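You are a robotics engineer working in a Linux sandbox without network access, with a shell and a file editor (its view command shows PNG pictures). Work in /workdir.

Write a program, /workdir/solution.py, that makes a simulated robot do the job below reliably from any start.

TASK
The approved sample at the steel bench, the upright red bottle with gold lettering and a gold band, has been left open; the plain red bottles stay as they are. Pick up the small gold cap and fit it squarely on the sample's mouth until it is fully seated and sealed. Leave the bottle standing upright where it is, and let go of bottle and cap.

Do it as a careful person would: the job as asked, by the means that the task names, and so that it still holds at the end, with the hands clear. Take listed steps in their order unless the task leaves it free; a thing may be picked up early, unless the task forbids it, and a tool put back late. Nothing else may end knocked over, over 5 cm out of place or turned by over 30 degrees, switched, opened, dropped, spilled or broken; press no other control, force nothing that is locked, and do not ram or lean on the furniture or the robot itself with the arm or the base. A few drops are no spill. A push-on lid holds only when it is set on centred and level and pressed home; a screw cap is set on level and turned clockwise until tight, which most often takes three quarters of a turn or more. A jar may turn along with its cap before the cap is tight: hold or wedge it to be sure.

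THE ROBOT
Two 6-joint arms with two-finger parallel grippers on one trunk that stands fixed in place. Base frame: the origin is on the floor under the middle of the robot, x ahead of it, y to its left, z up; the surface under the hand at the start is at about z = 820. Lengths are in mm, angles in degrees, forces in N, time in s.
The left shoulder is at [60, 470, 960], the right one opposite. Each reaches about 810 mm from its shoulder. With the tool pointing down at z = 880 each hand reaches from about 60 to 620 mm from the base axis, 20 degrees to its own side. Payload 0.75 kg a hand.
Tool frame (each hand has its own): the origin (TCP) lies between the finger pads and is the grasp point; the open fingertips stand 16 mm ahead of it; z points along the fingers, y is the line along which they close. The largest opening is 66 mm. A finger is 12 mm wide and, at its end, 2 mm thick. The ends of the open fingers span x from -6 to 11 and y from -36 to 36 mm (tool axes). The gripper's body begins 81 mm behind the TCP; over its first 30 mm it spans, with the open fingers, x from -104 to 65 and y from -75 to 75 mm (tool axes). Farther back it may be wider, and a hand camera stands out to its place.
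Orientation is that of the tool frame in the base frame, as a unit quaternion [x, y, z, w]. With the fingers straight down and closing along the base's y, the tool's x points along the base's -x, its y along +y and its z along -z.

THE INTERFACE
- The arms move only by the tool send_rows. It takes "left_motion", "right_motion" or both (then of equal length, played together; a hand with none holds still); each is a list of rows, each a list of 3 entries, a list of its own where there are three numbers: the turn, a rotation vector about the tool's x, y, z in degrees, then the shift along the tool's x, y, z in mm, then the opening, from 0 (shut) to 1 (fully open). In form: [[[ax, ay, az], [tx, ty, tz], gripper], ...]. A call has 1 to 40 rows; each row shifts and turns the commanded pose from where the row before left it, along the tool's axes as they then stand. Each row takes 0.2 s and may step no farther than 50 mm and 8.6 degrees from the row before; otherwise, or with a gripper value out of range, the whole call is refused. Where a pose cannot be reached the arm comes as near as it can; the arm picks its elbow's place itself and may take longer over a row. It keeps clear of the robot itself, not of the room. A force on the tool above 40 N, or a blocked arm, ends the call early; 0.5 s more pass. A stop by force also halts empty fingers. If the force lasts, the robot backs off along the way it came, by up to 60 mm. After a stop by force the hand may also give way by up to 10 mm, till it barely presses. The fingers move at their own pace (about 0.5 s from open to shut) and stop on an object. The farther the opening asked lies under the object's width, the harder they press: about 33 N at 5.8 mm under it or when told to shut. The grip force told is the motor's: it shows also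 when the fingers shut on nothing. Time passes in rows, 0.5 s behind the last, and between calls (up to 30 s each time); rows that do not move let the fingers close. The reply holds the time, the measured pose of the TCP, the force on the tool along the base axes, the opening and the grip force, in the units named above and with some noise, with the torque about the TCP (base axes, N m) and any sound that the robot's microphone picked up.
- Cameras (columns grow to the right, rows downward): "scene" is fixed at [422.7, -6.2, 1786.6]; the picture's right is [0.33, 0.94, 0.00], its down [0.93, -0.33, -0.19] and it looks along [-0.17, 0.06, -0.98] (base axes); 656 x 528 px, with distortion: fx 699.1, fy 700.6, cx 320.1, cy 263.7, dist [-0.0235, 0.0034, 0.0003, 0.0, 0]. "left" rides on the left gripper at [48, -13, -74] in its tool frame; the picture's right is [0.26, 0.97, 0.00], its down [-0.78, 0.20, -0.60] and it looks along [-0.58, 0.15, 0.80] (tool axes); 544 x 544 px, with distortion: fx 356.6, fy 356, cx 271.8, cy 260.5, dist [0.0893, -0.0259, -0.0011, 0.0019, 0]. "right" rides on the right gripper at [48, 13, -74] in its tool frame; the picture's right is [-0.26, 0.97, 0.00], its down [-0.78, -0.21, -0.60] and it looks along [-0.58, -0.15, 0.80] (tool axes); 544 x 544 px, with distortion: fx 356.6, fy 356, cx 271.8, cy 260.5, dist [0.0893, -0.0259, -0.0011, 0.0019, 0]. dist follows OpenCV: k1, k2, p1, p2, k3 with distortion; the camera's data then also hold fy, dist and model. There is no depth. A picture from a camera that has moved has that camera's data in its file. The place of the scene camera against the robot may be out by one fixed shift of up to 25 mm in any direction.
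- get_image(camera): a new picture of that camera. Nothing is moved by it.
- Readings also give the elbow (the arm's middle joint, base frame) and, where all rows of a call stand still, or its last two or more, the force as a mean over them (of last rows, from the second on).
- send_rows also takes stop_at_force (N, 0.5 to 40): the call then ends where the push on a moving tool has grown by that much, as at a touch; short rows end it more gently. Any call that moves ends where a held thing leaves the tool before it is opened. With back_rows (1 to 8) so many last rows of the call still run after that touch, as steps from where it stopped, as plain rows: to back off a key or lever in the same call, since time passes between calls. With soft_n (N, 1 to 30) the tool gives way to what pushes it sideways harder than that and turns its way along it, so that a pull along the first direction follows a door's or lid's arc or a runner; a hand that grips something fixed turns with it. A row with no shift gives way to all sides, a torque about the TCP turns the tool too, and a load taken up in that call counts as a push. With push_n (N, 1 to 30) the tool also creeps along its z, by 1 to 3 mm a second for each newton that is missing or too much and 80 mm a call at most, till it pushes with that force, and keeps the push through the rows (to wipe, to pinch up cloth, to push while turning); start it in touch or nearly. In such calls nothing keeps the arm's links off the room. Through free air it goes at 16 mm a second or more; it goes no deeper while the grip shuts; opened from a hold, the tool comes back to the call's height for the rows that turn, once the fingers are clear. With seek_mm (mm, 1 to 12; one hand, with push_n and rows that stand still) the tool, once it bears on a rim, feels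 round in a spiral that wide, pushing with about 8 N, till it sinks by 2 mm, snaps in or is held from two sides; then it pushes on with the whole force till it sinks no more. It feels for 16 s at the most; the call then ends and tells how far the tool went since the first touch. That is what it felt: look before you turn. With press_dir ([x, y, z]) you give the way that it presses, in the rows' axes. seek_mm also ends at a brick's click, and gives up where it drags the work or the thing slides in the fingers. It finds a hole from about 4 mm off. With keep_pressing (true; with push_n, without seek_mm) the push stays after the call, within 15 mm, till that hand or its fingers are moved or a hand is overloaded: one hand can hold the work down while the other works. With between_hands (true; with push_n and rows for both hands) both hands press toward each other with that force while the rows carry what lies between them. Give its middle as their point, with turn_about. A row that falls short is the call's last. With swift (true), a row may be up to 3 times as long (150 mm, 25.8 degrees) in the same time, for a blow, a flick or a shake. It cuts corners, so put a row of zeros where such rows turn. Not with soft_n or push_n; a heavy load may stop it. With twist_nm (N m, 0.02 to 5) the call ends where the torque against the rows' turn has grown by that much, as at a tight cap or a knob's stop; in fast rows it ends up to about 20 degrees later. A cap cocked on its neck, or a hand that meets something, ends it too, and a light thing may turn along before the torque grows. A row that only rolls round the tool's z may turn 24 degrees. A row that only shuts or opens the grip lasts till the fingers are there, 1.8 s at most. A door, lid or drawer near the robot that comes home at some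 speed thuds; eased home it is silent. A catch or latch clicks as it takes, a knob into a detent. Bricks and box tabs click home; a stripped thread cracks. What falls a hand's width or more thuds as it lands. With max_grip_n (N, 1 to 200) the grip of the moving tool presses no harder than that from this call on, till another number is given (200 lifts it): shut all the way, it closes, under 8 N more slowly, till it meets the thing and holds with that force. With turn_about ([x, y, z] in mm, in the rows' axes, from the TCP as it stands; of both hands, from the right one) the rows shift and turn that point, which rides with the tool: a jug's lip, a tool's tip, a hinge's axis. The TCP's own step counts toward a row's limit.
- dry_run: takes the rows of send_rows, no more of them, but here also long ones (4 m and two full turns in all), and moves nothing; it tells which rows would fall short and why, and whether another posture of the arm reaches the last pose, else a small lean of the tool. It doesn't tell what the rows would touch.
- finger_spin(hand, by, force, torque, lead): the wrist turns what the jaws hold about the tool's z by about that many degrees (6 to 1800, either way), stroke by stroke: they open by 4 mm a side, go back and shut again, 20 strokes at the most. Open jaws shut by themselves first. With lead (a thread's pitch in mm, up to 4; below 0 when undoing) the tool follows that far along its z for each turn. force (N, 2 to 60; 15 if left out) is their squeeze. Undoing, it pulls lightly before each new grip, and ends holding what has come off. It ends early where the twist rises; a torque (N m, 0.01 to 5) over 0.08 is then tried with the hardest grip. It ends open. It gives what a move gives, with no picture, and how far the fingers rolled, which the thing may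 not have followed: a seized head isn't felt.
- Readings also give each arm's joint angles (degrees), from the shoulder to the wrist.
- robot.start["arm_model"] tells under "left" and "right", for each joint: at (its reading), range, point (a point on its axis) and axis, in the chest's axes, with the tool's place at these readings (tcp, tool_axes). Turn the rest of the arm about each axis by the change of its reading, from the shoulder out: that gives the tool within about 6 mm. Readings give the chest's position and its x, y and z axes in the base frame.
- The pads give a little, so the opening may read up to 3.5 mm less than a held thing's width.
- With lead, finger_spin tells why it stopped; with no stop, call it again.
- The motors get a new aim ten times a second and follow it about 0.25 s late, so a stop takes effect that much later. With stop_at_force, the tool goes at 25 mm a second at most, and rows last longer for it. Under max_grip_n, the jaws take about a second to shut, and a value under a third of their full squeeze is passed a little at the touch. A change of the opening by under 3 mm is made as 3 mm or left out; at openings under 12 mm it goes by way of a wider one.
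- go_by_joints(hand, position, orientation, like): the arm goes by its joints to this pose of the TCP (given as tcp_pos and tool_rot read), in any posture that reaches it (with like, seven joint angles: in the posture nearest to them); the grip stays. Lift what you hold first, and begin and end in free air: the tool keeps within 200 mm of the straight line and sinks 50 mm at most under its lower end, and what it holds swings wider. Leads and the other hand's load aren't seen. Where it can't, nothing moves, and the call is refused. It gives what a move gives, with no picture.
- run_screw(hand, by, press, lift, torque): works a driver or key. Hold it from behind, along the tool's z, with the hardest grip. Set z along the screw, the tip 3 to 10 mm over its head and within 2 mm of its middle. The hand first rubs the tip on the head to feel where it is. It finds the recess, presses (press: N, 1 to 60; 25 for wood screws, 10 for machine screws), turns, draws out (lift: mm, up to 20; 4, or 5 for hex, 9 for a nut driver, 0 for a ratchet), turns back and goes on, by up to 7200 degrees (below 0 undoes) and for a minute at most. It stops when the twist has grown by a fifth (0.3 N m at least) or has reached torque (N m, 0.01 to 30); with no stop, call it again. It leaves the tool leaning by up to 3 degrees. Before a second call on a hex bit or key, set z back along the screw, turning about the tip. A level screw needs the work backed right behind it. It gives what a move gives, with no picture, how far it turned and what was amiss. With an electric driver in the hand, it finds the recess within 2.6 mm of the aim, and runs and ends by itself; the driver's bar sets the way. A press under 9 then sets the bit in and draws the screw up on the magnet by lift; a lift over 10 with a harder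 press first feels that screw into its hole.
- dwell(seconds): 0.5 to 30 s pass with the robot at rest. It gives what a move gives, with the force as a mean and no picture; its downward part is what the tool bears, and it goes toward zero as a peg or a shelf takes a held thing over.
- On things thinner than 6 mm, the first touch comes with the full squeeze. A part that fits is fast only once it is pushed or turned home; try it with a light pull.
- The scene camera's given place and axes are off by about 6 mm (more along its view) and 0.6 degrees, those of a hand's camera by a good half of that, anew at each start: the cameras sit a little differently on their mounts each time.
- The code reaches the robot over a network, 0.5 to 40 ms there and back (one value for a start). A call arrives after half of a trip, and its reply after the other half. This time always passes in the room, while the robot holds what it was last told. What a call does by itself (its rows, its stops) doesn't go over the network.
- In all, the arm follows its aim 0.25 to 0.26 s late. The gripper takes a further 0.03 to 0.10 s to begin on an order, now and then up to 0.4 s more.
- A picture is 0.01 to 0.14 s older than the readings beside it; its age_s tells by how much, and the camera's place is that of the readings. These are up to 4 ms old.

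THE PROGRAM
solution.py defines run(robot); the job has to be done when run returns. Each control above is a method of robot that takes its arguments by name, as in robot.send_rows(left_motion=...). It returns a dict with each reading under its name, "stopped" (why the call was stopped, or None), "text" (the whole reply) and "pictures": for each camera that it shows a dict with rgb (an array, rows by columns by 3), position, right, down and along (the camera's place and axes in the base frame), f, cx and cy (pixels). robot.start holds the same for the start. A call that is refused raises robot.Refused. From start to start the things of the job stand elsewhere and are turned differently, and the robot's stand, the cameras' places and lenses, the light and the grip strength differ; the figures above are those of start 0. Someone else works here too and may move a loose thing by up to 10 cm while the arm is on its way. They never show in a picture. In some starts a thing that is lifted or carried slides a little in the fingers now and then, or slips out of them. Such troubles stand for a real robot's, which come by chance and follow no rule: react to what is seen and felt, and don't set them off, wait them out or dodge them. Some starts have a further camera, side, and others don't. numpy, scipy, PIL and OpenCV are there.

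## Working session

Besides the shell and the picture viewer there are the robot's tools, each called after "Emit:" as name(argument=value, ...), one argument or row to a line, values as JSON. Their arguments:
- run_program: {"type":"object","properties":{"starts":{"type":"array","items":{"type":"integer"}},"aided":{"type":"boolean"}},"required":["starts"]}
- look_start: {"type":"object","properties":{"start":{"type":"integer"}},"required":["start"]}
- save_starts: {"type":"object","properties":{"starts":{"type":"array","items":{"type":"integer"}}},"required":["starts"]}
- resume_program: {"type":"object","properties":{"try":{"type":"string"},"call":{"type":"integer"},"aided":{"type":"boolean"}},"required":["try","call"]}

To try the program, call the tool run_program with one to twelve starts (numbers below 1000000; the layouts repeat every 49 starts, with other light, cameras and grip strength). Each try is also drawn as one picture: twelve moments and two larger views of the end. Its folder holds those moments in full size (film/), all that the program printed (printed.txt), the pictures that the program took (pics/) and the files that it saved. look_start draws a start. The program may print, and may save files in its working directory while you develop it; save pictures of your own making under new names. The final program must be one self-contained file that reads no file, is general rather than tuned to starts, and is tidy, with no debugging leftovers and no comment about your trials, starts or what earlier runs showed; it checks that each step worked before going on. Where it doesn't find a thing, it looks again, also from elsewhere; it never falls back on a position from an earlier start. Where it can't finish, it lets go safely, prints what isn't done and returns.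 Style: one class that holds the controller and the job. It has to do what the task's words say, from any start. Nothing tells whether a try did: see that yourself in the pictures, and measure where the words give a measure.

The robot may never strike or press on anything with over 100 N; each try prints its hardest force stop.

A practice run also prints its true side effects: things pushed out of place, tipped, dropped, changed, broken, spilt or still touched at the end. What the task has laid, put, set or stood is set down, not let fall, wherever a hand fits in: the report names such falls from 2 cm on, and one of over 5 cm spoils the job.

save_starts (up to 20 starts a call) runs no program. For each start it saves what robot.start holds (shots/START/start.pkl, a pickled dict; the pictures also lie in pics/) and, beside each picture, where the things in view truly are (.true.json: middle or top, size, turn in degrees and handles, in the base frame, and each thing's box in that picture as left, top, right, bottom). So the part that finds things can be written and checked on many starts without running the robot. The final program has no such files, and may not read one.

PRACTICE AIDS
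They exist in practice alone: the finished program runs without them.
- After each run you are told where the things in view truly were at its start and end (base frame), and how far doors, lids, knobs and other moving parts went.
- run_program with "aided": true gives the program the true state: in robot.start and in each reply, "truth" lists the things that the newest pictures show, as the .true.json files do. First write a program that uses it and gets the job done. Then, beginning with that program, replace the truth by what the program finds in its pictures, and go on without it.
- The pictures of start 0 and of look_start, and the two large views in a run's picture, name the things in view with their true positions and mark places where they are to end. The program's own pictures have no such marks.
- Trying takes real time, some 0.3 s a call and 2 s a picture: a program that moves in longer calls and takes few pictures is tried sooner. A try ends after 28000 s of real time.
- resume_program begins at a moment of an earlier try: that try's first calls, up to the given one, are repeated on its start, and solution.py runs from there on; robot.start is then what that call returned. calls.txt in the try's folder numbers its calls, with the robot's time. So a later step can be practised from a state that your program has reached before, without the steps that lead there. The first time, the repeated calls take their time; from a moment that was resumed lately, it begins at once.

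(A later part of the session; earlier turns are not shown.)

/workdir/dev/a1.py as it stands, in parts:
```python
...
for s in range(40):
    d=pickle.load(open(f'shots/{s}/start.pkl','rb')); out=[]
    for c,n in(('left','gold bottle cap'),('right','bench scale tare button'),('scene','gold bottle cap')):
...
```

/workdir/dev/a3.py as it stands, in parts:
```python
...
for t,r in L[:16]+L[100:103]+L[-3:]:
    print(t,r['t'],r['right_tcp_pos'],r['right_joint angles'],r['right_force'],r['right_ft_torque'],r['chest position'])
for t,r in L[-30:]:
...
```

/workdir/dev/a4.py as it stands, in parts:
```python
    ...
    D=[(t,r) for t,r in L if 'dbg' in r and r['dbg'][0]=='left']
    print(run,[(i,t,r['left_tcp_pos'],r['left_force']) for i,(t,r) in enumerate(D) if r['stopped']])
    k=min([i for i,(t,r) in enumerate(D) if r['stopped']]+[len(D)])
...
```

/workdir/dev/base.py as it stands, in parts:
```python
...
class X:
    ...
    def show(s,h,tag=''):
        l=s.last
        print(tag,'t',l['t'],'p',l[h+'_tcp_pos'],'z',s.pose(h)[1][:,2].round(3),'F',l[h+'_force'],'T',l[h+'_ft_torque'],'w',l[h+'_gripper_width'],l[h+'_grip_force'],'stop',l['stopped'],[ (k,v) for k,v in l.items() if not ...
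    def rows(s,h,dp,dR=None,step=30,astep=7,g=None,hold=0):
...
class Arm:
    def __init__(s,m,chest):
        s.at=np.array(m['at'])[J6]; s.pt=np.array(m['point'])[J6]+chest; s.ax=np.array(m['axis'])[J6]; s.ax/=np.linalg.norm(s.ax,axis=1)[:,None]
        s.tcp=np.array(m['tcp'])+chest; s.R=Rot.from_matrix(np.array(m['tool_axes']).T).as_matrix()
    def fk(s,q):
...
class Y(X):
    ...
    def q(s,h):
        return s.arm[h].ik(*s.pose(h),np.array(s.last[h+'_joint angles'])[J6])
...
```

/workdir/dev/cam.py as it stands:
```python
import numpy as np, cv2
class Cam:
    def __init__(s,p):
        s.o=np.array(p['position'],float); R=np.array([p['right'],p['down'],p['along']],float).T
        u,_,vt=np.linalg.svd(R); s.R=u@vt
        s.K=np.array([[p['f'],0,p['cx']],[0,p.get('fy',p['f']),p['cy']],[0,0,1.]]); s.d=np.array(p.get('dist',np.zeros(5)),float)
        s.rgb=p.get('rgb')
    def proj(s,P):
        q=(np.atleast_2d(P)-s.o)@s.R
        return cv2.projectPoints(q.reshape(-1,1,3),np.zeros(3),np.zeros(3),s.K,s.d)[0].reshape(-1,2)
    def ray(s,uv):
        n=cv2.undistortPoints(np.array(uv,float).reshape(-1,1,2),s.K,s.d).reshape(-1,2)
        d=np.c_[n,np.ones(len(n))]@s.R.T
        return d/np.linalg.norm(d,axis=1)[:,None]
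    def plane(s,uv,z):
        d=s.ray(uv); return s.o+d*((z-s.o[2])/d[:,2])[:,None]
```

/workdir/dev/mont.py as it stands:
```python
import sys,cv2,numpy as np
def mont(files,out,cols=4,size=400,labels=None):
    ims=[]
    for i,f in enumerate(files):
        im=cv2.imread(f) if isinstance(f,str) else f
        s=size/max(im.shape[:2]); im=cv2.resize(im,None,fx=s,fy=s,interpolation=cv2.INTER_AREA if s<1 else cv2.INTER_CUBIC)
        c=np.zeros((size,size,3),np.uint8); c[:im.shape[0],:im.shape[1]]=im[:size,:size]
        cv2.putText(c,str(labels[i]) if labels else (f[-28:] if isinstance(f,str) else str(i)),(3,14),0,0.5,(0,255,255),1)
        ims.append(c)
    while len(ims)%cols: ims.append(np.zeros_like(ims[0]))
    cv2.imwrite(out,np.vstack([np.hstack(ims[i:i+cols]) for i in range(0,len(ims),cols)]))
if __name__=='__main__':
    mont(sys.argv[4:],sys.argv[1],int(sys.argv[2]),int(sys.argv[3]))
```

View /workdir/dev/m1.png

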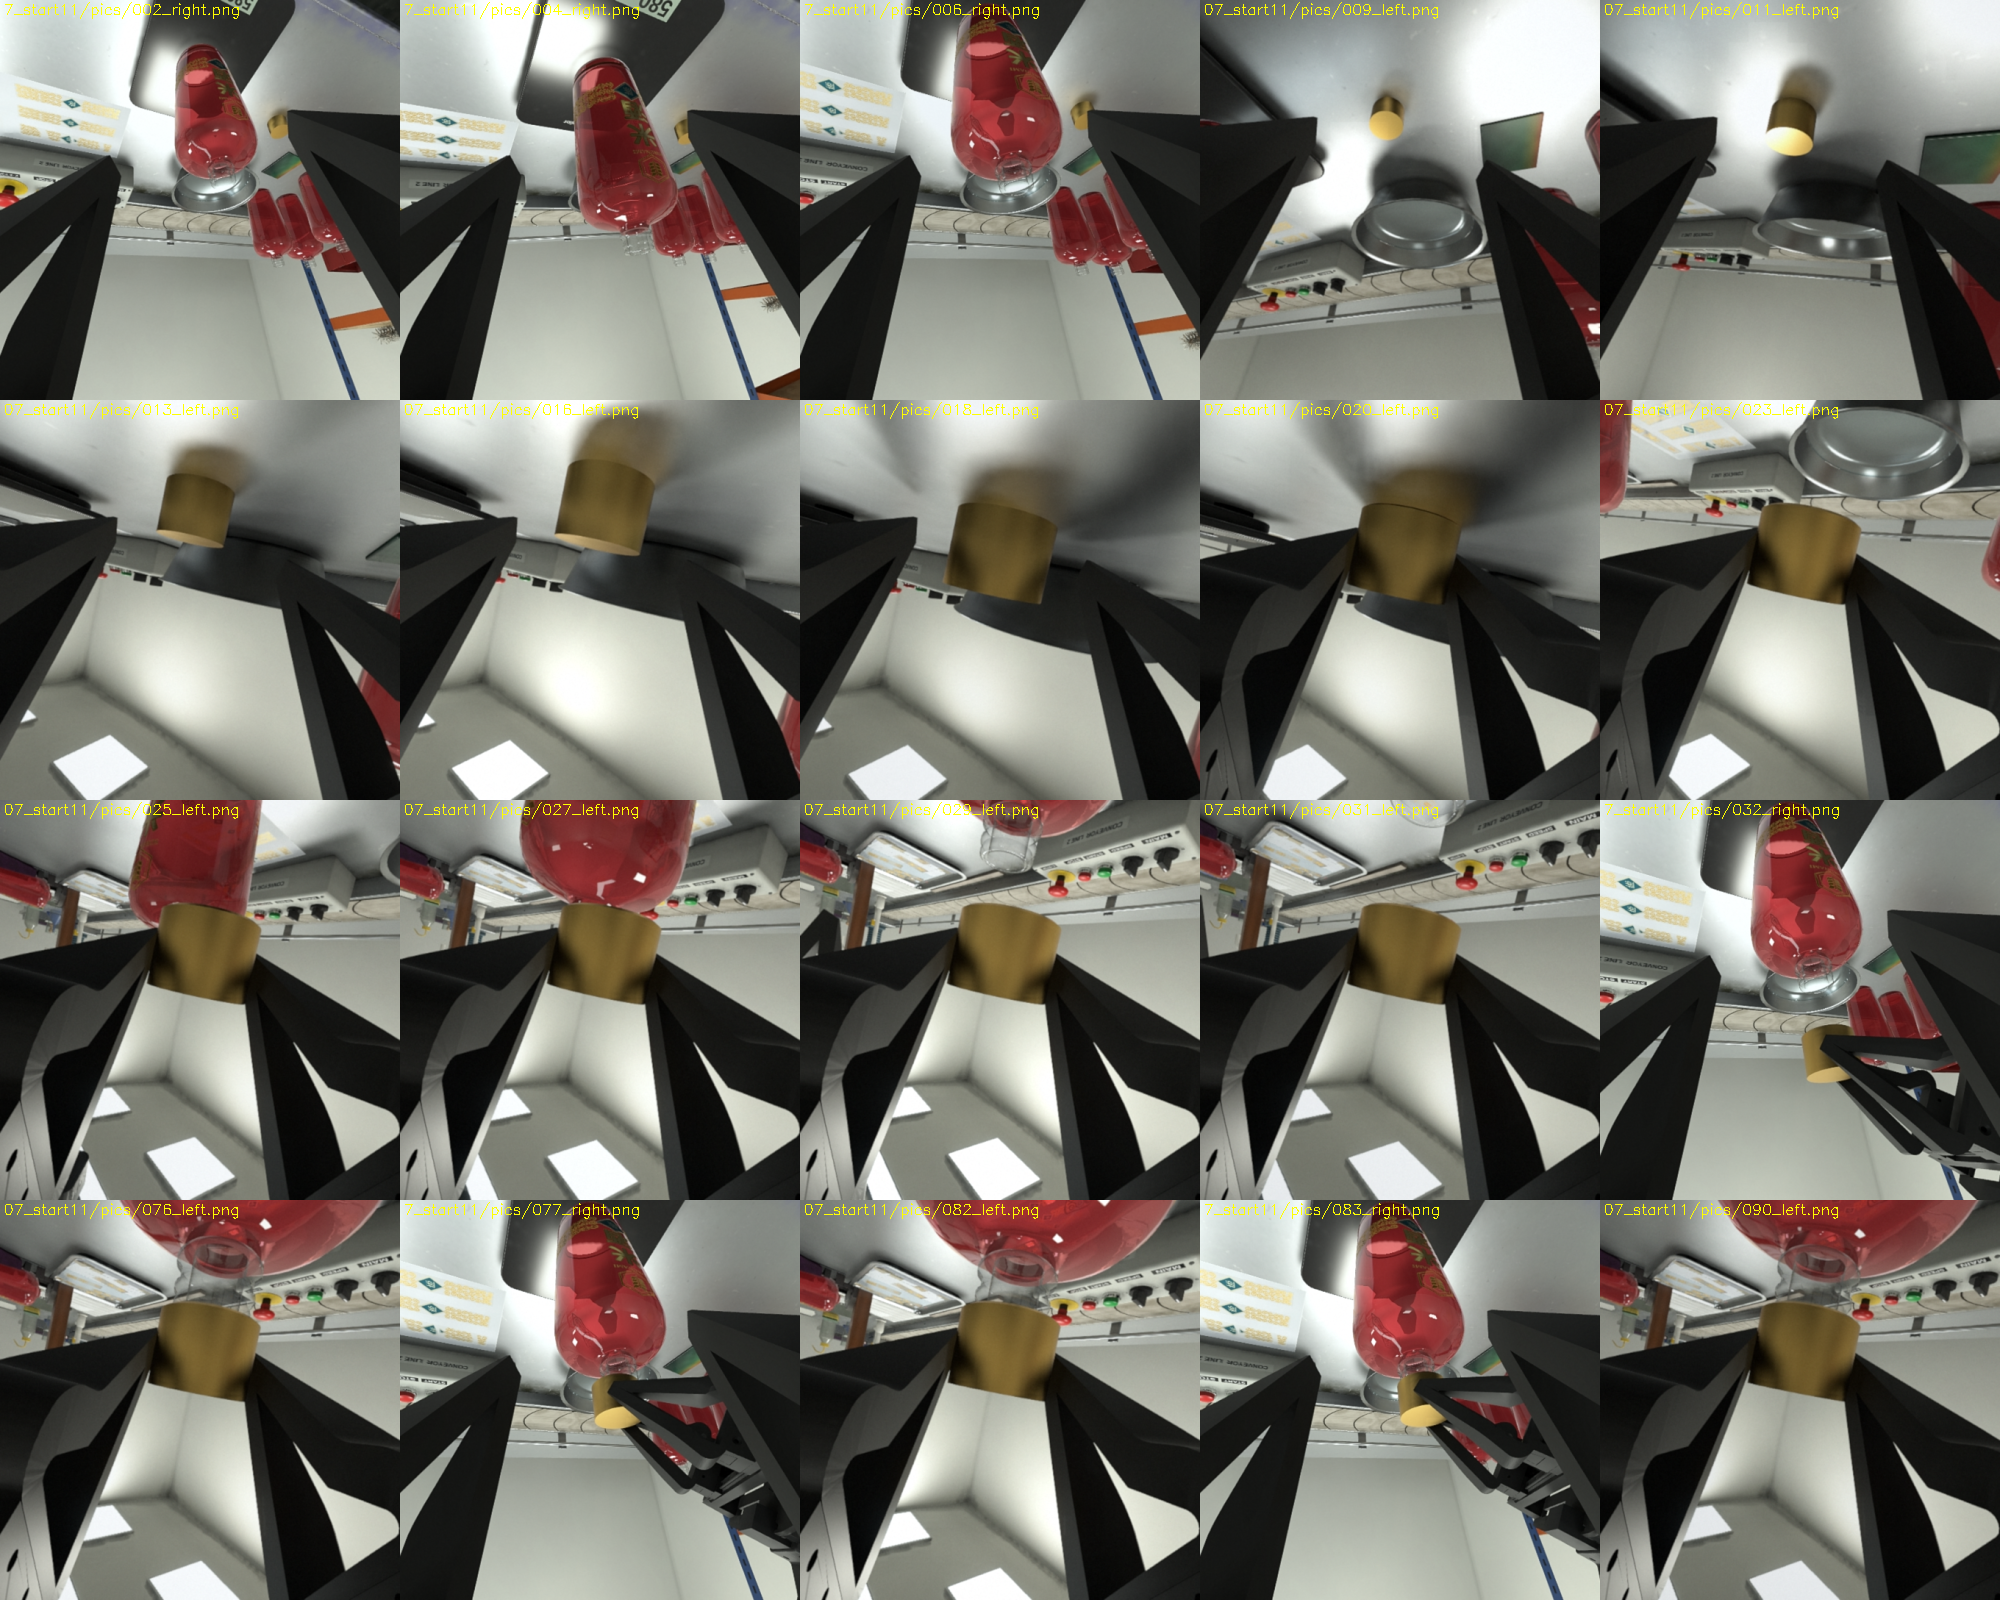

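```bash
cd /workdir && ls runs/007_start1/pics/*.png | tr '\n' ' ' | sed 's#runs/007_start1/pics/##g'; python3 - <<'E'
import cv2,sys,glob,numpy as np
sys.path.insert(0,'dev')
from mont import mont
fs=sorted(glob.glob('runs/007_start1/pics/*.png'))
acc={}
for h in('left','right'):
    a=np.mean([(cv2.imread(f'shots/{s}/pics/000_{h}.png').max(2)<60) for s in range(40)],0); acc[h]=cv2.cvtColor((255-a*255).astype(np.uint8),cv2.COLOR_GRAY2BGR)
mont([fs[8],fs[10],fs[-3],fs[-2],acc['left'],acc['right']],'dev/m1.png',3,544)
E
```

```text
000_left.png 000_right.png 000_scene.png 002_right.png 004_right.png 006_right.png 009_left.png 011_left.png 013_left.png 015_left.png 018_left.png 020_left.png 022_left.png 025_left.png 027_left.png 029_left.png 031_left.png 032_right.png 076_left.png 077_right.png 082_left.png 083_right.png 090_left.png 091_right.png 092_scene.png 
```

View /workdir/dev/m1.png

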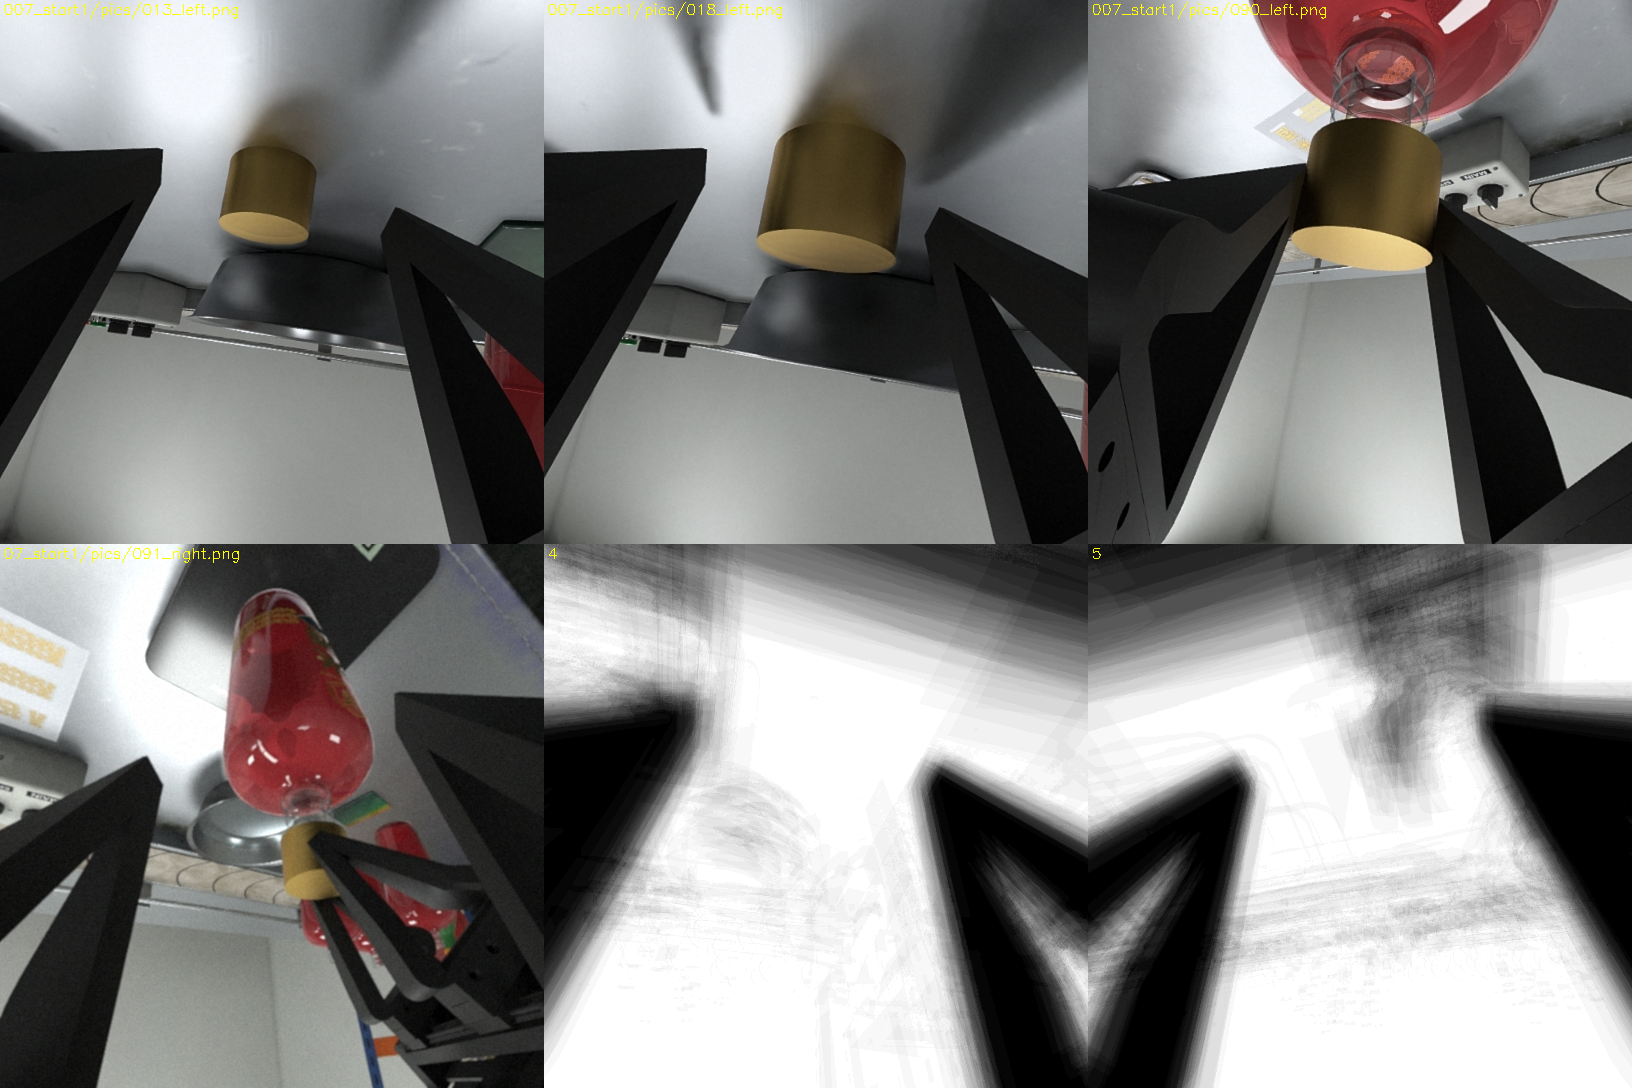

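```bash
cd /workdir && cat > dev/fing.py <<'E'
import sys,pickle,numpy as np,cv2
sys.path.insert(0,'dev')
from cam import *
from scipy.spatial.transform import Rotation as Rot
from scipy.optimize import minimize
np.set_printoptions(precision=2,suppress=True,linewidth=200)
cams={};masks={}
for h in('left','right'):
    ims=[];O=[]
    for s in range(40):
        d=pickle.load(open(f'shots/{s}/start.pkl','rb')); c=Cam(d['pictures'][h]); ims.append(c.rgb.max(2)<75)
        m=d['arm_model'][h];R=np.array(m['tool_axes']).T
        c.o=R.T@(c.o-d[h+'_tcp_pos']);c.R=R.T@c.R;O.append(np.r_[c.o,c.R[:,2],c.K[0,0],c.K[0,2]])
    print(np.mean(O,0),np.std(O,0)); c.o=np.mean(O,0)[:3]
    cams[h]=c;m=(np.mean(ims,0)>.53).astype(np.uint8); masks[h]=m
    cv2.imwrite(f'dev/fm_{h}.png',m*255)
# edge points of the median finger outline
def edge(h,box):
    m=masks[h];cs,_=cv2.findContours(m,cv2.RETR_EXTERNAL,cv2.CHAIN_APPROX_NONE);p=np.vstack(cs)[:,0]
    return p[(p[:,0]>box[0])&(p[:,0]<box[2])&(p[:,1]>box[1])&(p[:,1]<box[3])][::3].astype(float)
E=[('left',-1,edge('left',(3,140,200,400))),('left',1,edge('left',(350,190,540,500))),('right',-1,edge('right',(3,190,200,500))),('right',1,edge('right',(380,150,540,400)))]
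def pts(x,sg):
    return np.array([[a,sg*b,16] for a in x[0:2] for b in x[2:4]]+[[a,sg*b,-45] for a in x[4:6] for b in x[6:8]])
def cost(x,show=False):
    t=0
    for h,sg,e in E:
        c=cams[h];q=(pts(x,sg)-c.o)@c.R;hull=cv2.convexHull((q[:,:2]/q[:,2:]*356).astype(np.float32))
        n=cv2.undistortPoints(e.reshape(-1,1,2),c.K,c.d).reshape(-1,2)*356
        d=np.array([cv2.pointPolygonTest(hull,(float(a),float(b)),True) for a,b in n])-.5
        t+=np.log1p((d/1.5)**2).sum()
        if show: print(h,sg,np.median(abs(d)))
    return t+3*((x[2]-33)**2+(x[6]-33)**2+(x[3]-35)**2)
x=np.array([-6,8,33,35,-8,8,33,60.])
for i in range(3): x=minimize(cost,x,method='Powell').x
print(x);cost(x,True)
E
python3 dev/fing.py; python3 - <<'E'
import cv2
a=cv2.imread('/workdir/runs/007_start11/pics/004_right.png')[50:370,190:420];b=cv2.imread('/workdir/runs/007_start1/pics/090_left.png')[0:160,170:470]
import numpy as np
a=cv2.resize(a,None,fx=2.5,fy=2.5,interpolation=cv2.INTER_CUBIC);b=cv2.resize(b,None,fx=3,fy=3,interpolation=cv2.INTER_CUBIC)
cv2.imwrite('/workdir/dev/z.png',np.hstack([a,np.vstack([b,np.zeros((320,900,3),np.uint8)])]))
E
```

```text
[ 48.   -13.58 -73.95  -0.58   0.15   0.8  356.6  271.8 ] [0.24 0.16 0.2  0.   0.   0.   0.   0.  ]
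[ 49.49  13.22 -73.73  -0.58  -0.15   0.8  356.6  271.8 ] [0.21 0.15 0.14 0.   0.   0.   0.   0.  ]
[-5.51  9.64 33.81 35.76 -5.4  18.38 33.12 64.88]
left -1 2.3334224689358707
left 1 14.025881129728523
right -1 22.925148981249652
right 1 1.3396053920835262
```

View /workdir/dev/z.png

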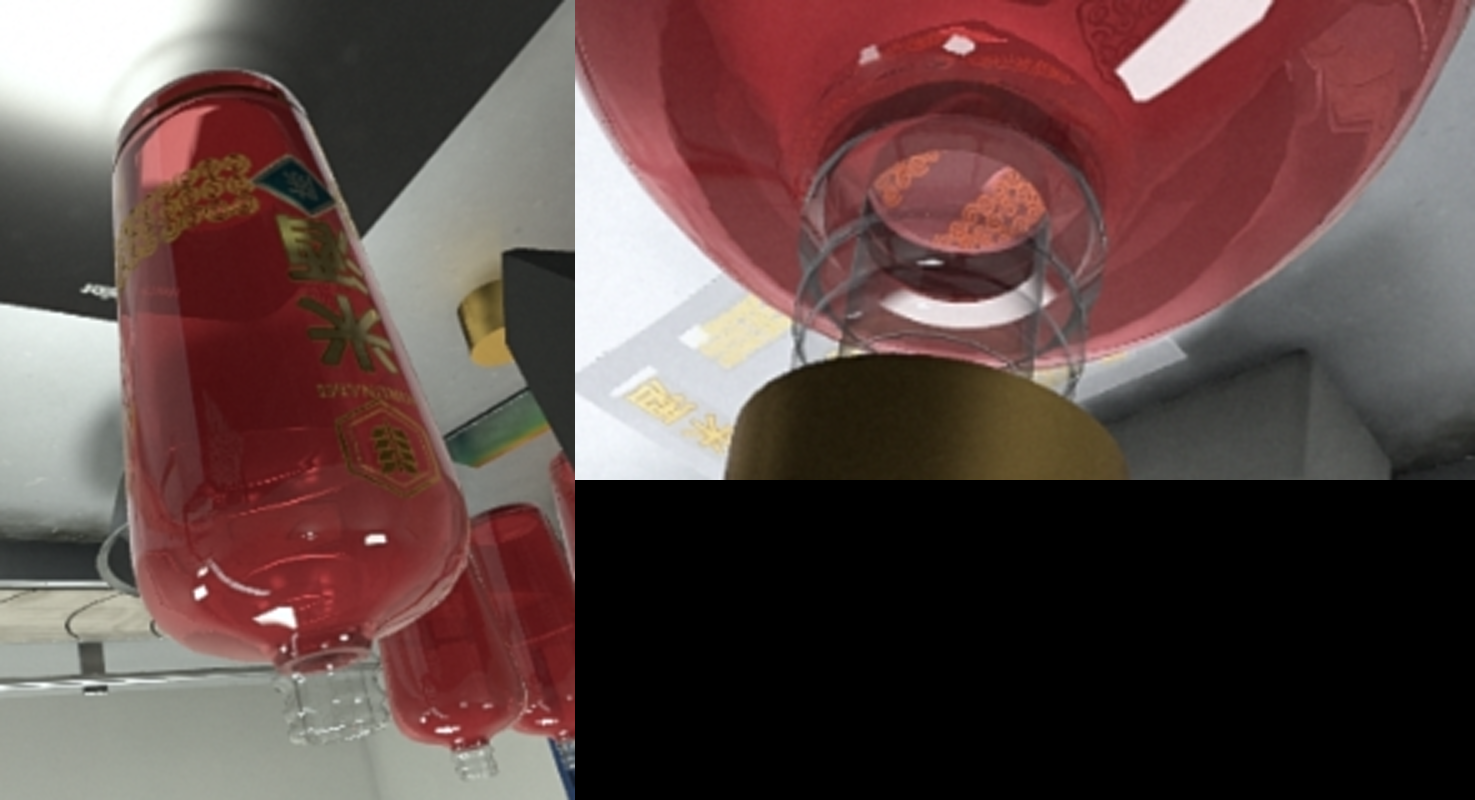

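```bash
cd /workdir && python3 - <<'E'
s=open('dev/fing.py').read()
s=s[:s.index('x=np.array([-6')]+'''
for h in masks:
    cs,_=cv2.findContours(masks[h],cv2.RETR_EXTERNAL,cv2.CHAIN_APPROX_NONE)
    for c in cs:
        if cv2.contourArea(c)>5000: print(h,cv2.approxPolyDP(c,2,True)[:,0].tolist())
from scipy.optimize import differential_evolution as de
E=[(h,sg,e[::3]) for h,sg,e in E]
r=de(cost,[(-9,-2),(3,12),(32,34),(34,37),(-20,-2),(3,20),(32,34),(50,80)],maxiter=60,popsize=8,seed=0,polish=False)
x=minimize(cost,r.x,method='Nelder-Mead').x
print(x);cost(x,True)
'''
open('dev/fing.py','w').write(s)
E
python3 dev/fing.py
```

```text
[ 48.   -13.58 -73.95  -0.58   0.15   0.8  356.6  271.8 ] [0.24 0.16 0.2  0.   0.   0.   0.   0.  ]
[ 49.49  13.22 -73.73  -0.58  -0.15   0.8  356.6  271.8 ] [0.21 0.15 0.14 0.   0.   0.   0.   0.  ]
left [[394, 221], [382, 232], [377, 248], [410, 416], [414, 425], [416, 447], [420, 454], [440, 541], [543, 543], [543, 499], [534, 481], [530, 480], [532, 477], [529, 477], [530, 472], [519, 449], [521, 446], [523, 448], [521, 442], [524, 441], [517, 427], [519, 425], [511, 423], [514, 421], [506, 414], [509, 412], [504, 406], [506, 403], [508, 406], [512, 400], [516, 404], [523, 404], [527, 409], [532, 409], [532, 406], [538, 415], [541, 414], [543, 417], [543, 296], [428, 235]]
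left [[150, 150], [116, 144], [115, 140], [113, 143], [111, 138], [107, 137], [104, 141], [106, 143], [94, 146], [93, 151], [83, 149], [74, 154], [72, 152], [65, 155], [67, 159], [63, 161], [37, 161], [0, 166], [0, 461], [37, 395], [43, 393], [47, 385], [50, 386], [60, 370], [60, 361], [87, 325], [89, 315], [94, 309], [95, 293], [97, 291], [101, 295], [100, 288], [104, 289], [110, 277], [108, 269], [124, 244], [131, 239], [149, 208], [151, 188], [156, 174]]
left [[209, 0], [365, 44], [430, 67], [437, 73], [442, 71], [443, 74], [450, 74], [461, 80], [461, 84], [466, 86], [463, 87], [466, 88], [466, 93], [470, 90], [471, 93], [474, 91], [476, 96], [482, 97], [485, 93], [496, 95], [498, 98], [502, 96], [503, 99], [514, 98], [543, 105], [543, 0]]
left [[0, 13], [20, 26], [40, 26], [47, 31], [55, 30], [56, 33], [57, 30], [65, 38], [66, 32], [69, 36], [71, 31], [76, 34], [76, 30], [90, 39], [91, 36], [103, 41], [115, 57], [121, 54], [118, 51], [122, 48], [124, 59], [127, 58], [129, 62], [130, 57], [134, 57], [132, 51], [141, 61], [145, 43], [157, 47], [146, 42], [154, 42], [144, 36], [145, 32], [161, 37], [160, 34], [145, 30], [143, 18], [145, 20], [148, 17], [160, 22], [165, 19], [172, 20], [174, 14], [181, 16], [184, 12], [188, 13], [189, 9], [193, 11], [189, 8], [189, 3], [200, 5], [200, 0], [0, 0]]
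right [[146, 220], [135, 223], [77, 255], [0, 292], [0, 406], [4, 405], [2, 404], [5, 401], [9, 401], [9, 405], [14, 402], [17, 404], [15, 399], [20, 396], [15, 393], [28, 379], [28, 375], [32, 371], [41, 371], [37, 376], [44, 370], [39, 370], [42, 364], [60, 345], [67, 342], [64, 350], [74, 344], [67, 361], [53, 369], [57, 372], [57, 377], [44, 385], [48, 386], [47, 392], [34, 399], [37, 402], [34, 406], [36, 407], [21, 412], [31, 417], [18, 423], [21, 425], [18, 428], [20, 429], [13, 434], [12, 439], [19, 441], [15, 443], [17, 446], [11, 459], [14, 463], [10, 466], [10, 474], [1, 486], [0, 543], [98, 543], [121, 441], [131, 426], [134, 409], [137, 406], [134, 395], [139, 389], [136, 382], [137, 368], [140, 364], [141, 347], [162, 249], [161, 235]]
right [[398, 150], [397, 156], [392, 158], [390, 167], [394, 197], [408, 221], [411, 233], [436, 279], [436, 284], [440, 285], [440, 291], [452, 301], [451, 304], [460, 320], [456, 320], [465, 330], [464, 334], [471, 338], [468, 340], [472, 343], [472, 353], [478, 355], [487, 366], [543, 463], [543, 168], [538, 167], [539, 165], [534, 168], [521, 167], [516, 163], [516, 166], [476, 164], [472, 161], [460, 161], [459, 158], [446, 158], [451, 159], [448, 161], [430, 160], [429, 156], [415, 154], [414, 151]]
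right [[0, 111], [205, 47], [207, 51], [215, 50], [217, 55], [229, 52], [232, 59], [237, 57], [242, 68], [247, 67], [249, 81], [264, 78], [272, 90], [271, 101], [278, 113], [284, 107], [287, 118], [285, 124], [287, 122], [289, 126], [291, 120], [295, 123], [293, 126], [301, 124], [302, 117], [308, 117], [309, 113], [313, 115], [315, 112], [317, 115], [312, 124], [312, 118], [310, 121], [305, 120], [305, 124], [303, 122], [312, 133], [318, 113], [326, 114], [322, 116], [322, 123], [328, 120], [329, 123], [338, 119], [340, 121], [350, 114], [354, 116], [349, 118], [356, 118], [356, 110], [349, 111], [344, 116], [342, 114], [350, 109], [349, 104], [356, 100], [348, 100], [349, 105], [346, 108], [343, 106], [340, 111], [333, 107], [331, 102], [337, 97], [348, 98], [349, 95], [357, 93], [366, 99], [360, 104], [369, 108], [363, 109], [363, 115], [359, 117], [365, 117], [363, 116], [368, 110], [371, 114], [373, 111], [374, 114], [381, 114], [381, 117], [388, 120], [380, 125], [382, 127], [385, 123], [386, 128], [393, 130], [386, 127], [392, 123], [386, 118], [401, 112], [402, 100], [406, 102], [409, 98], [413, 99], [408, 96], [413, 89], [409, 90], [403, 79], [412, 76], [412, 67], [405, 68], [403, 63], [402, 69], [400, 62], [396, 61], [402, 55], [404, 58], [405, 54], [411, 52], [412, 45], [421, 42], [421, 36], [429, 30], [428, 17], [437, 14], [436, 10], [443, 7], [435, 8], [431, 4], [437, 2], [429, 3], [426, 0], [0, 0]]
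[-5.67 10.29 33.81 35.1  -3.12  5.78 32.35 92.32]
left -1 1.9758882006974372
left 1 16.06776462057061
right -1 26.53954863423414
right 1 1.3090094248330946
```

```bash
cd /workdir && python3 - <<'E'
s=open('dev/fing.py').read()
s=s[:s.index('# edge points')]+'''
def hit(h,uv,y):
    c=cams[h];d=c.ray(uv);return c.o+d*((y-c.o[1])/d[:,1])[:,None]
print(hit('left',[(152,152),(150,195),(0,461)],-33));print(hit('left',[(394,221),(378,246),(440,541)],33))
print(hit('right',[(393,152),(394,197),(543,463)],33));print(hit('right',[(146,220),(162,246),(98,543)],-33))
c=cams['left'];M=np.array([1,-1,1])
n1=np.cross(*c.ray([(145,152),(0,166)]));n2=np.cross(*c.ray([(399,221),(543,296)]))
for z in(16,0,-20,-40):
    print(z,np.linalg.solve(np.array([n1*M,n2,[0,0,1]]),[n1@c.o,n2@c.o,z]))
'''
exec(s)
E
```

```text
[ 48.   -13.58 -73.95  -0.58   0.15   0.8  356.6  271.8 ] [0.24 0.16 0.2  0.   0.   0.   0.   0.  ]
[ 49.49  13.22 -73.73  -0.58  -0.15   0.8  356.6  271.8 ] [0.21 0.15 0.14 0.   0.   0.   0.   0.  ]
[[ 11.73 -33.     9.18]
 [  0.14 -33.     9.67]
 [ -4.16 -33.   -52.56]]
[[  6.77  33.    14.63]
 [ -2.9   33.    15.83]
 [-17.78  33.   -51.42]]
[[ 12.69  33.    10.46]
 [ -0.13  33.    11.95]
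 [ -4.56  33.   -51.61]]
[[ 10.   -33.    12.25]
 [  0.51 -33.    13.07]
 [-14.23 -33.   -52.23]]
16 [ 2.44 51.05 16.  ]
0 [ 7.15 52.96  0.  ]
-20 [ 13.04  55.34 -20.  ]
-40 [ 18.94  57.72 -40.  ]
```

```bash
cd /workdir && cat > dev/vis.py <<'E'
from types import SimpleNamespace
import cv2, numpy as np
from scipy.interpolate import PchipInterpolator
from scipy.spatial.transform import Rotation
UP=np.array([0.,0,1])
def unit(v): return v/np.linalg.norm(v,axis=-1,keepdims=True)
def ramp(x,a,b): return np.clip((x-a)/(b-a),0,1)
def swing(a,b):
    c=np.cross(a,b);s=np.linalg.norm(c)
    if s<1e-9: return np.eye(3) if a@b>0 else np.diag([1.,-1,-1])
    return Rotation.from_rotvec(c/s*np.arctan2(s,a@b)).as_matrix()
def lathe(profile,n=96):
    a=np.linspace(0,2*np.pi,n,endpoint=False)
    return np.vstack([np.c_[r*np.cos(a),r*np.sin(a),np.full(n,h)] for h,r in profile])
def smooth(profile,n=60):
    p=np.array(profile,float);s=np.r_[0,np.cumsum(np.linalg.norm(np.diff(p,axis=0),axis=1)**.5)]
    from scipy.interpolate import CubicSpline
    s=np.r_[0,np.cumsum(np.linalg.norm(np.diff(p,axis=0),axis=1))]
    return CubicSpline(s,p,bc_type='natural')(np.interp(np.linspace(0,len(p)-1,3*len(p)-2),np.arange(len(p)),s))
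def make_view(p):
    rgb=cv2.GaussianBlur(np.asarray(p['rgb'],np.float32),(0,0),0.7)
    log=np.log(cv2.GaussianBlur(rgb,(0,0),0.8)+8)
    rg,gb=log[...,0]-log[...,1],log[...,1]-log[...,2]
    grey=(rgb[...,1]>50)&(rgb.max(2)<235)&(abs(rg)<.3)&(abs(gb)<.3)
    if grey.any(): rg,gb=rg-np.median(rg[grey]),gb-np.median(gb[grey])
    gold=ramp(gb,.1,.35)*ramp(.85*gb-rg,0,.1)*ramp(rg,-.06,.03)
    red=ramp(rg-np.maximum(gb,0),.15,.45)
    return SimpleNamespace(rgb=rgb,gold=gold,red=red,dark=ramp(rgb.max(2),110,60),origin=np.array(p['position'],float),
        axes=Rotation.from_matrix(np.array([p['right'],p['down'],p['along']],float).T).as_matrix(),
        lens=np.array([[p['f'],0,p['cx']],[0,p.get('fy',p['f']),p['cy']],[0,0,1.]]),dist=np.array(p.get('dist',np.zeros(5)),float))
def project(v,P):
    q=(P-v.origin)@v.axes
    x,y=np.moveaxis(np.clip(q[...,:2]/np.maximum(q[...,2:],1),-1.3,1.3),-1,0)
    k1,k2,p1,p2,k3=v.dist;r=x*x+y*y;g=1+r*(k1+r*(k2+r*k3))
    d=np.stack([x*g+2*p1*x*y+p2*(r+2*x*x),y*g+p1*(r+2*y*y)+2*p2*x*y],-1)
    return d*np.diag(v.lens)[:2]+v.lens[:2,2]
def rays(v,uv):
    n=cv2.undistortPoints(np.array(uv,float).reshape(-1,1,2),v.lens,v.dist).reshape(-1,2)
    return unit(np.c_[n,np.ones(len(n))])@v.axes.T
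def inside(v,uv,m=3):
    return np.all((uv>=m)&(uv<=np.array(v.rgb.shape[1::-1])-1-m),-1)
def sample(img,uv):
    f=uv.reshape(uv.shape[0],-1,2).astype(np.float32)
    return cv2.remap(img,f,None,cv2.INTER_LINEAR,borderMode=cv2.BORDER_REPLICATE).reshape(uv.shape[:-1]+img.shape[2:])
def outline(v,cloud):
    q=(cloud-v.origin)@v.axes; cloud,q=cloud[q[:,2]>15],q[q[:,2]>15]
    if len(q)<3: return np.zeros((0,3))
    i=cv2.convexHull((q[:,:2]/q[:,2:]).astype(np.float32),returnPoints=False)[:,0]
    return cloud[np.r_[i,i[0]]]
def along(v,line,gap=4.):
    q=(line-v.origin)@v.axes;flat=np.c_[q[:,:2],np.ones(len(q))]/q[:,2:]
    s=np.r_[0,np.cumsum(np.linalg.norm(np.diff(flat[:,:2],axis=0),axis=1))]*v.lens[0,0]
    def at(t):
        f=np.stack([np.interp(t,s,c) for c in flat.T],-1)
        return v.origin+(np.c_[f[:,:2],np.ones(len(f))]/f[:,2:])@v.axes.T
    t=np.arange(gap/2,s[-1]-1,gap);P=at(t)
    keep=inside(v,project(v,P));t,P=t[keep],P[keep]
    tan=unit(project(v,at(t+1))-project(v,at(t-1)))
    return P,np.c_[tan[:,1],-tan[:,0]]
def edges(v,uv,n,reach,colour,outer):
    d=np.arange(-reach-5,reach+5.1,.5);tan=np.c_[-n[:,1],n[:,0]]
    g=uv[:,None,None]+d[None,:,None,None]*n[:,None,None]+np.array([-1.5,0,1.5])[None,None,:,None]*tan[:,None,None]
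    prof=sample(v.rgb,g).mean(2);col=sample(colour,g).mean(2)
    grad=np.linalg.norm(prof[:,2:]-prof[:,:-2],axis=2);grad=np.pad(grad,((0,0),(1,1)))
    run=cv2.blur(col,(9,1));lum=cv2.blur(prof.mean(2),(9,1))
    m=slice(10,-10);a,b,c=grad[:,9:-11],grad[:,m],grad[:,11:-9]
    step=run[:,4:-16]-run[:,16:-4];out=run[:,16:-4]
    rel=b/(lum[:,m]+60)
    fit=np.where(outer[:,None],ramp(step,-.02,.5)*(1.15-out),run[:,m])
    w=(b>=a)&(b>c)&inside(v,g[:,m,1],1)
    w=w*fit*rel**2/(rel**2+.1**2)
    pos=d[m]+.25*(a-c)/np.minimum(a-2*b+c,-1e-6)*(w>0)
    return pos,w
def fit(v,shape,colour,origin,axis,spread=(15,5),reaches=(14,6,3),start=None,rim=False):
    o0,a0=origin,axis
    if start is not None: origin=start
    prior=np.diag(1/np.r_[np.broadcast_to(spread[0],3),[np.radians(spread[1])]*3,.4]**2);bias=0
    for reach in reaches:
        P,n,outer=shape(v,origin,axis)
        if len(P)<12: return None
        uv=project(v,P);pos,w=edges(v,uv,n,reach,colour,outer)
        Jt=np.stack([((project(v,P+.1*e)-uv)*n).sum(1)*10 for e in np.eye(3)],1)
        J=np.c_[Jt,np.cross(P-origin,Jt)@(np.eye(3)-np.outer(axis,axis)),outer]
        off=np.r_[origin-o0,np.cross(a0,axis),0];x=np.zeros(7)
        for s in np.geomspace(reach/2,max(reach/7,.8),10):
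            r=pos-(J@x)[:,None];p=w*np.exp(-.5*(r/s)**2);p/=p.sum(1,keepdims=True)+.06
            W=p.sum(1);k=1/max(s,1.5)**2
            H=k*(J.T*W)@J+prior
            x=np.linalg.solve(H,k*J.T@(p*pos).sum(1)-prior@off)
        origin=origin+x[:3];axis=unit(axis+np.cross(x[3:6],axis))
    e=(p*pos).sum(1)/(W+1e-9)
    return SimpleNamespace(origin=origin,axis=axis,cov=np.linalg.inv(H),support=W.mean(),count=W.sum(),bias=x[6],uv=uv+n*(J@x)[:,None],hit=uv+n*e[:,None],W=W,P=P,n=n,J=J,res=e-J@x,outer=outer)
def solid(cloud,rims=()):
    def shape(v,origin,axis):
        R=swing(UP,axis);line=outline(v,origin+cloud@R.T)
        if len(line)<3: return np.zeros((0,3)),None,None
        P,n=along(v,line);outer=np.ones(len(P),bool)
        eye=(v.origin-origin)@R;rho=np.hypot(*eye[:2])
        for h,r,sg in rims:
            if sg*(eye[2]-h)>.06*rho and rho>1.3*r:
                a=np.arctan2(eye[1],eye[0])+np.linspace(-.8,.8,25)*np.arccos(r/rho)
                P2,n2=along(v,origin+np.c_[r*np.cos(a),r*np.sin(a),np.full(25,h)]@R.T)
                P,n,outer=np.r_[P,P2],np.r_[n,n2],np.r_[outer,np.zeros(len(P2),bool)]
        return P,n,outer
    return shape
def search(v,shape,colour,origin,axis,radius):
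    P,n,outer=shape(v,origin,axis)
    if len(P)<12: return origin,0
    P,n=P[outer],n[outer];k=max(1,len(P)//50);P,n=P[::k],n[::k]
    best=np.zeros(3);sight=unit(P.mean(0)-v.origin);F=swing(UP,sight)
    for rad,cnt in((radius,25),(radius/6,7)):
        g=np.linspace(-rad,rad,cnt);dep=np.linspace(-1,1,7)*(rad if rad==radius else 2*rad)
        S=best+np.stack(np.meshgrid(g,g,dep),-1).reshape(-1,3)@F.T
        uv=project(v,P+S[:,None])
        sc=sum(sample(colour,uv-n*d)-sample(colour,uv+n*d) for d in(3,8))/2
        sc=(sc*inside(v,uv)).mean(1);best=S[sc.argmax()]
    return origin+best,sc.max()
def draw(v,fits):
    im=cv2.resize(np.clip(v.rgb[...,::-1],0,255).astype(np.uint8),None,fx=1,fy=1)
    for f in fits:
        if f is None: continue
        for p,w in zip(f.uv,f.W): cv2.circle(im,tuple(int(round(a)) for a in p),1,(0,255,0) if w>.5 else (255,0,0),-1)
    return im
PROF0=[(0,35),(4,37),(40,40),(80,43.2),(120,46.6),(142,48.4),(155,47.6),(165,43.5),(173,36),(178,27),(181,17)]
CAP=solid(lathe([(0,18.5),(27,18.5)]),[(27,18.5,1),(0,18.5,-1)])
def bottle(prof): return solid(lathe(smooth(prof)-[208,0]))
E
cat > dev/b1.py <<'E'
import sys,pickle,time
sys.path.insert(0,'dev')
from vis import *
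from mont import mont
np.set_printoptions(precision=2,suppress=True,linewidth=200)
B=bottle(PROF0);ims=[];keep=[]
for run in('007_start1','007_start11','007_start37','006_start25','004_start7'):
    L=pickle.load(open(f'runs/{run}/log.pkl','rb'))
    for i,(t,r) in enumerate(L):
        for c,p in r.get('pictures',{}).items():
            tb=[o for o in r['truth'] if o['name']=='approved sample bottle']
            if c not in('left','right') or not tb or tb[0]['tilt']: continue
            v=make_view(p);m=np.array(tb[0]['centre'])+[0,0,104]
            if not inside(v,project(v,m-[0,0,35]),15): continue
            t0=time.time();o,sc=search(v,B,v.red,m,UP,30);f=fit(v,B,v.red,m,UP,(20,4),start=o)
            if f is None or f.support<.45: continue
            print(run,i,c,'%.2f'%sc,f.origin-m,np.degrees(f.axis[:2]),'sup %.2f b %.2f rms %.2f t %.2f'%(f.support,f.bias,np.sqrt((f.W*f.res**2).sum()/f.W.sum()),time.time()-t0))
            ims.append(draw(v,[f]));keep.append((p,m,f.origin,f.axis))
pickle.dump(keep,open('dev/bviews.pkl','wb'))
mont(ims[::2][:15],'dev/m1.png',5,400)
E
python3 dev/b1.py
```

```text
007_start1 0 right 0.56 [ 60.62   2.92 -22.  ] [ 8.8 -1.5] sup 0.65 b -0.22 rms 0.73 t 0.06
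007_start1 2 right 0.70 [12.12  4.22 11.34] [-1.2  -0.71] sup 0.69 b -0.14 rms 0.69 t 0.05
007_start1 4 right 0.50 [ 8.01  5.5  12.79] [ 0.17 -0.64] sup 0.53 b -0.44 rms 0.76 t 0.04
007_start1 6 right 0.65 [ 3.93  5.79 10.01] [-3.71 -0.62] sup 0.65 b -0.18 rms 0.78 t 0.06
007_start1 24 left 0.48 [-1.32  4.59  2.18] [-4.1  5.6] sup 0.55 b -0.01 rms 0.68 t 0.05
007_start1 26 left 0.84 [ 3.16 -1.86  2.6 ] [ 2.97 -0.08] sup 0.92 b 0.00 rms 0.43 t 0.05
007_start1 29 right 0.65 [3.64 5.59 9.67] [-3.83 -0.4 ] sup 0.63 b -0.16 rms 0.79 t 0.05
007_start1 65 left 0.74 [-0.7   0.98  2.28] [1.25 1.29] sup 0.76 b -0.00 rms 0.49 t 0.04
007_start1 66 right 0.65 [ 3.58  4.66 10.  ] [-3.87 -1.12] sup 0.66 b -0.18 rms 0.74 t 0.05
007_start1 71 left 0.72 [0.82 0.5  2.21] [2.16 0.85] sup 0.72 b 0.00 rms 0.51 t 0.04
007_start1 72 right 0.65 [3.58 5.14 9.5 ] [-3.94 -0.86] sup 0.65 b -0.16 rms 0.79 t 0.05
007_start1 78 left 0.84 [ 3.36 -1.67  2.32] [ 4.27 -0.77] sup 0.86 b -0.00 rms 0.61 t 0.06
007_start1 79 right 0.65 [3.6  5.11 9.86] [-3.88 -0.78] sup 0.64 b -0.17 rms 0.80 t 0.05
007_start11 0 right 0.76 [ 1.42 -5.1  -1.36] [0.34 2.69] sup 0.83 b -0.15 rms 0.54 t 0.05
007_start11 2 right 0.70 [ -1.1   -4.04 -10.18] [1.38 3.3 ] sup 0.80 b -0.34 rms 0.58 t 0.05
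007_start11 4 right 0.56 [  5.21   0.15 -13.17] [1.42 2.04] sup 0.65 b -0.33 rms 0.62 t 0.04
007_start11 6 right 0.67 [-0.38 -5.6  -5.63] [1.06 2.35] sup 0.74 b -0.23 rms 0.51 t 0.04
007_start11 22 left 0.53 [-2.16 -0.63  4.49] [-2.25  3.67] sup 0.53 b -0.01 rms 0.54 t 0.04
007_start11 24 left 0.66 [ 0.2  -2.91  7.23] [-0.18  1.08] sup 0.50 b 0.01 rms 0.57 t 0.04
007_start11 29 right 0.64 [-0.94 -5.51 -6.21] [0.95 2.54] sup 0.72 b -0.25 rms 0.55 t 0.04
007_start11 71 left 0.75 [-0.67 -6.4   7.02] [ 1.84 -5.34] sup 0.83 b 0.00 rms 0.59 t 0.07
007_start11 72 right 0.64 [-1.74 -5.22 -6.17] [0.83 2.74] sup 0.68 b -0.25 rms 0.51 t 0.04
007_start11 78 left 0.73 [-2.95 -3.7   6.93] [ 0.05 -3.59] sup 0.81 b 0.01 rms 0.61 t 0.06
007_start11 79 right 0.65 [-0.88 -5.59 -6.42] [1.03 2.4 ] sup 0.68 b -0.24 rms 0.53 t 0.04
007_start37 0 right 0.68 [ -2.74 -14.05   3.68] [-5.    4.19] sup 0.79 b -0.03 rms 0.52 t 0.04
007_start37 2 right 0.68 [ 11.2  -13.57  -7.82] [1.18 3.58] sup 0.77 b -0.24 rms 0.61 t 0.04
007_start37 4 right 0.54 [  3.04 -12.29  -7.43] [-0.15  1.62] sup 0.61 b -0.25 rms 0.60 t 0.04
007_start37 6 right 0.61 [  6.92 -11.56  -3.62] [0.47 3.24] sup 0.73 b -0.29 rms 0.61 t 0.04
007_start37 22 left 0.51 [ 0.81 10.75 -1.26] [-2.15  7.13] sup 0.46 b -0.00 rms 0.51 t 0.05
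007_start37 24 left 0.59 [1.44 5.8  0.44] [0.61 3.65] sup 0.58 b -0.00 rms 0.54 t 0.04
007_start37 26 left 0.75 [-3.24  2.63  3.08] [ 2.6  -1.31] sup 0.85 b 0.00 rms 0.55 t 0.05
007_start37 29 right 0.61 [  6.46 -11.75  -3.55] [0.46 3.11] sup 0.73 b -0.27 rms 0.60 t 0.06
007_start37 71 left 0.77 [-5.8   0.79  3.39] [-1.21 -2.53] sup 0.80 b -0.00 rms 0.71 t 0.04
007_start37 72 right 0.61 [ -3.56 -18.85  -7.29] [-9.13 -3.05] sup 0.58 b 0.00 rms 0.62 t 0.05
007_start37 78 left 0.76 [-9.96  3.14  2.81] [-4.   -1.42] sup 0.82 b 0.00 rms 0.65 t 0.04
007_start37 79 right 0.62 [ -6.18 -19.54  -5.39] [-9.73 -2.96] sup 0.69 b 0.06 rms 0.77 t 0.06
006_start25 0 right 0.55 [0.39 6.13 0.56] [ 1.1  -0.94] sup 0.58 b -0.12 rms 0.47 t 0.05
006_start25 3 right 0.51 [-7.47 -7.32  3.68] [-2.91 -3.65] sup 0.61 b 0.01 rms 0.56 t 0.05
006_start25 19 right 0.51 [-8.13 -7.63  4.16] [-3.2  -3.81] sup 0.61 b 0.02 rms 0.52 t 0.05
006_start25 23 right 0.51 [-7.85 -7.42  4.05] [-3.1  -3.74] sup 0.60 b 0.03 rms 0.55 t 0.05
004_start7 19 left 0.69 [ 6.55 -0.26  9.63] [-0.76 -1.78] sup 0.69 b -0.01 rms 0.51 t 0.05
004_start7 21 left 0.62 [0.31 0.8  9.17] [-5.49 -0.5 ] sup 0.65 b -0.00 rms 0.46 t 0.04
004_start7 23 left 0.63 [ 3.86 -0.26  9.35] [-2.39 -1.43] sup 0.65 b 0.00 rms 0.47 t 0.04
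004_start7 25 left 0.67 [4.54 0.88 9.89] [-2.16 -0.45] sup 0.67 b 0.00 rms 0.39 t 0.05
004_start7 27 left 0.65 [3.95 0.59 9.28] [-2.58 -0.83] sup 0.67 b 0.00 rms 0.42 t 0.06
```

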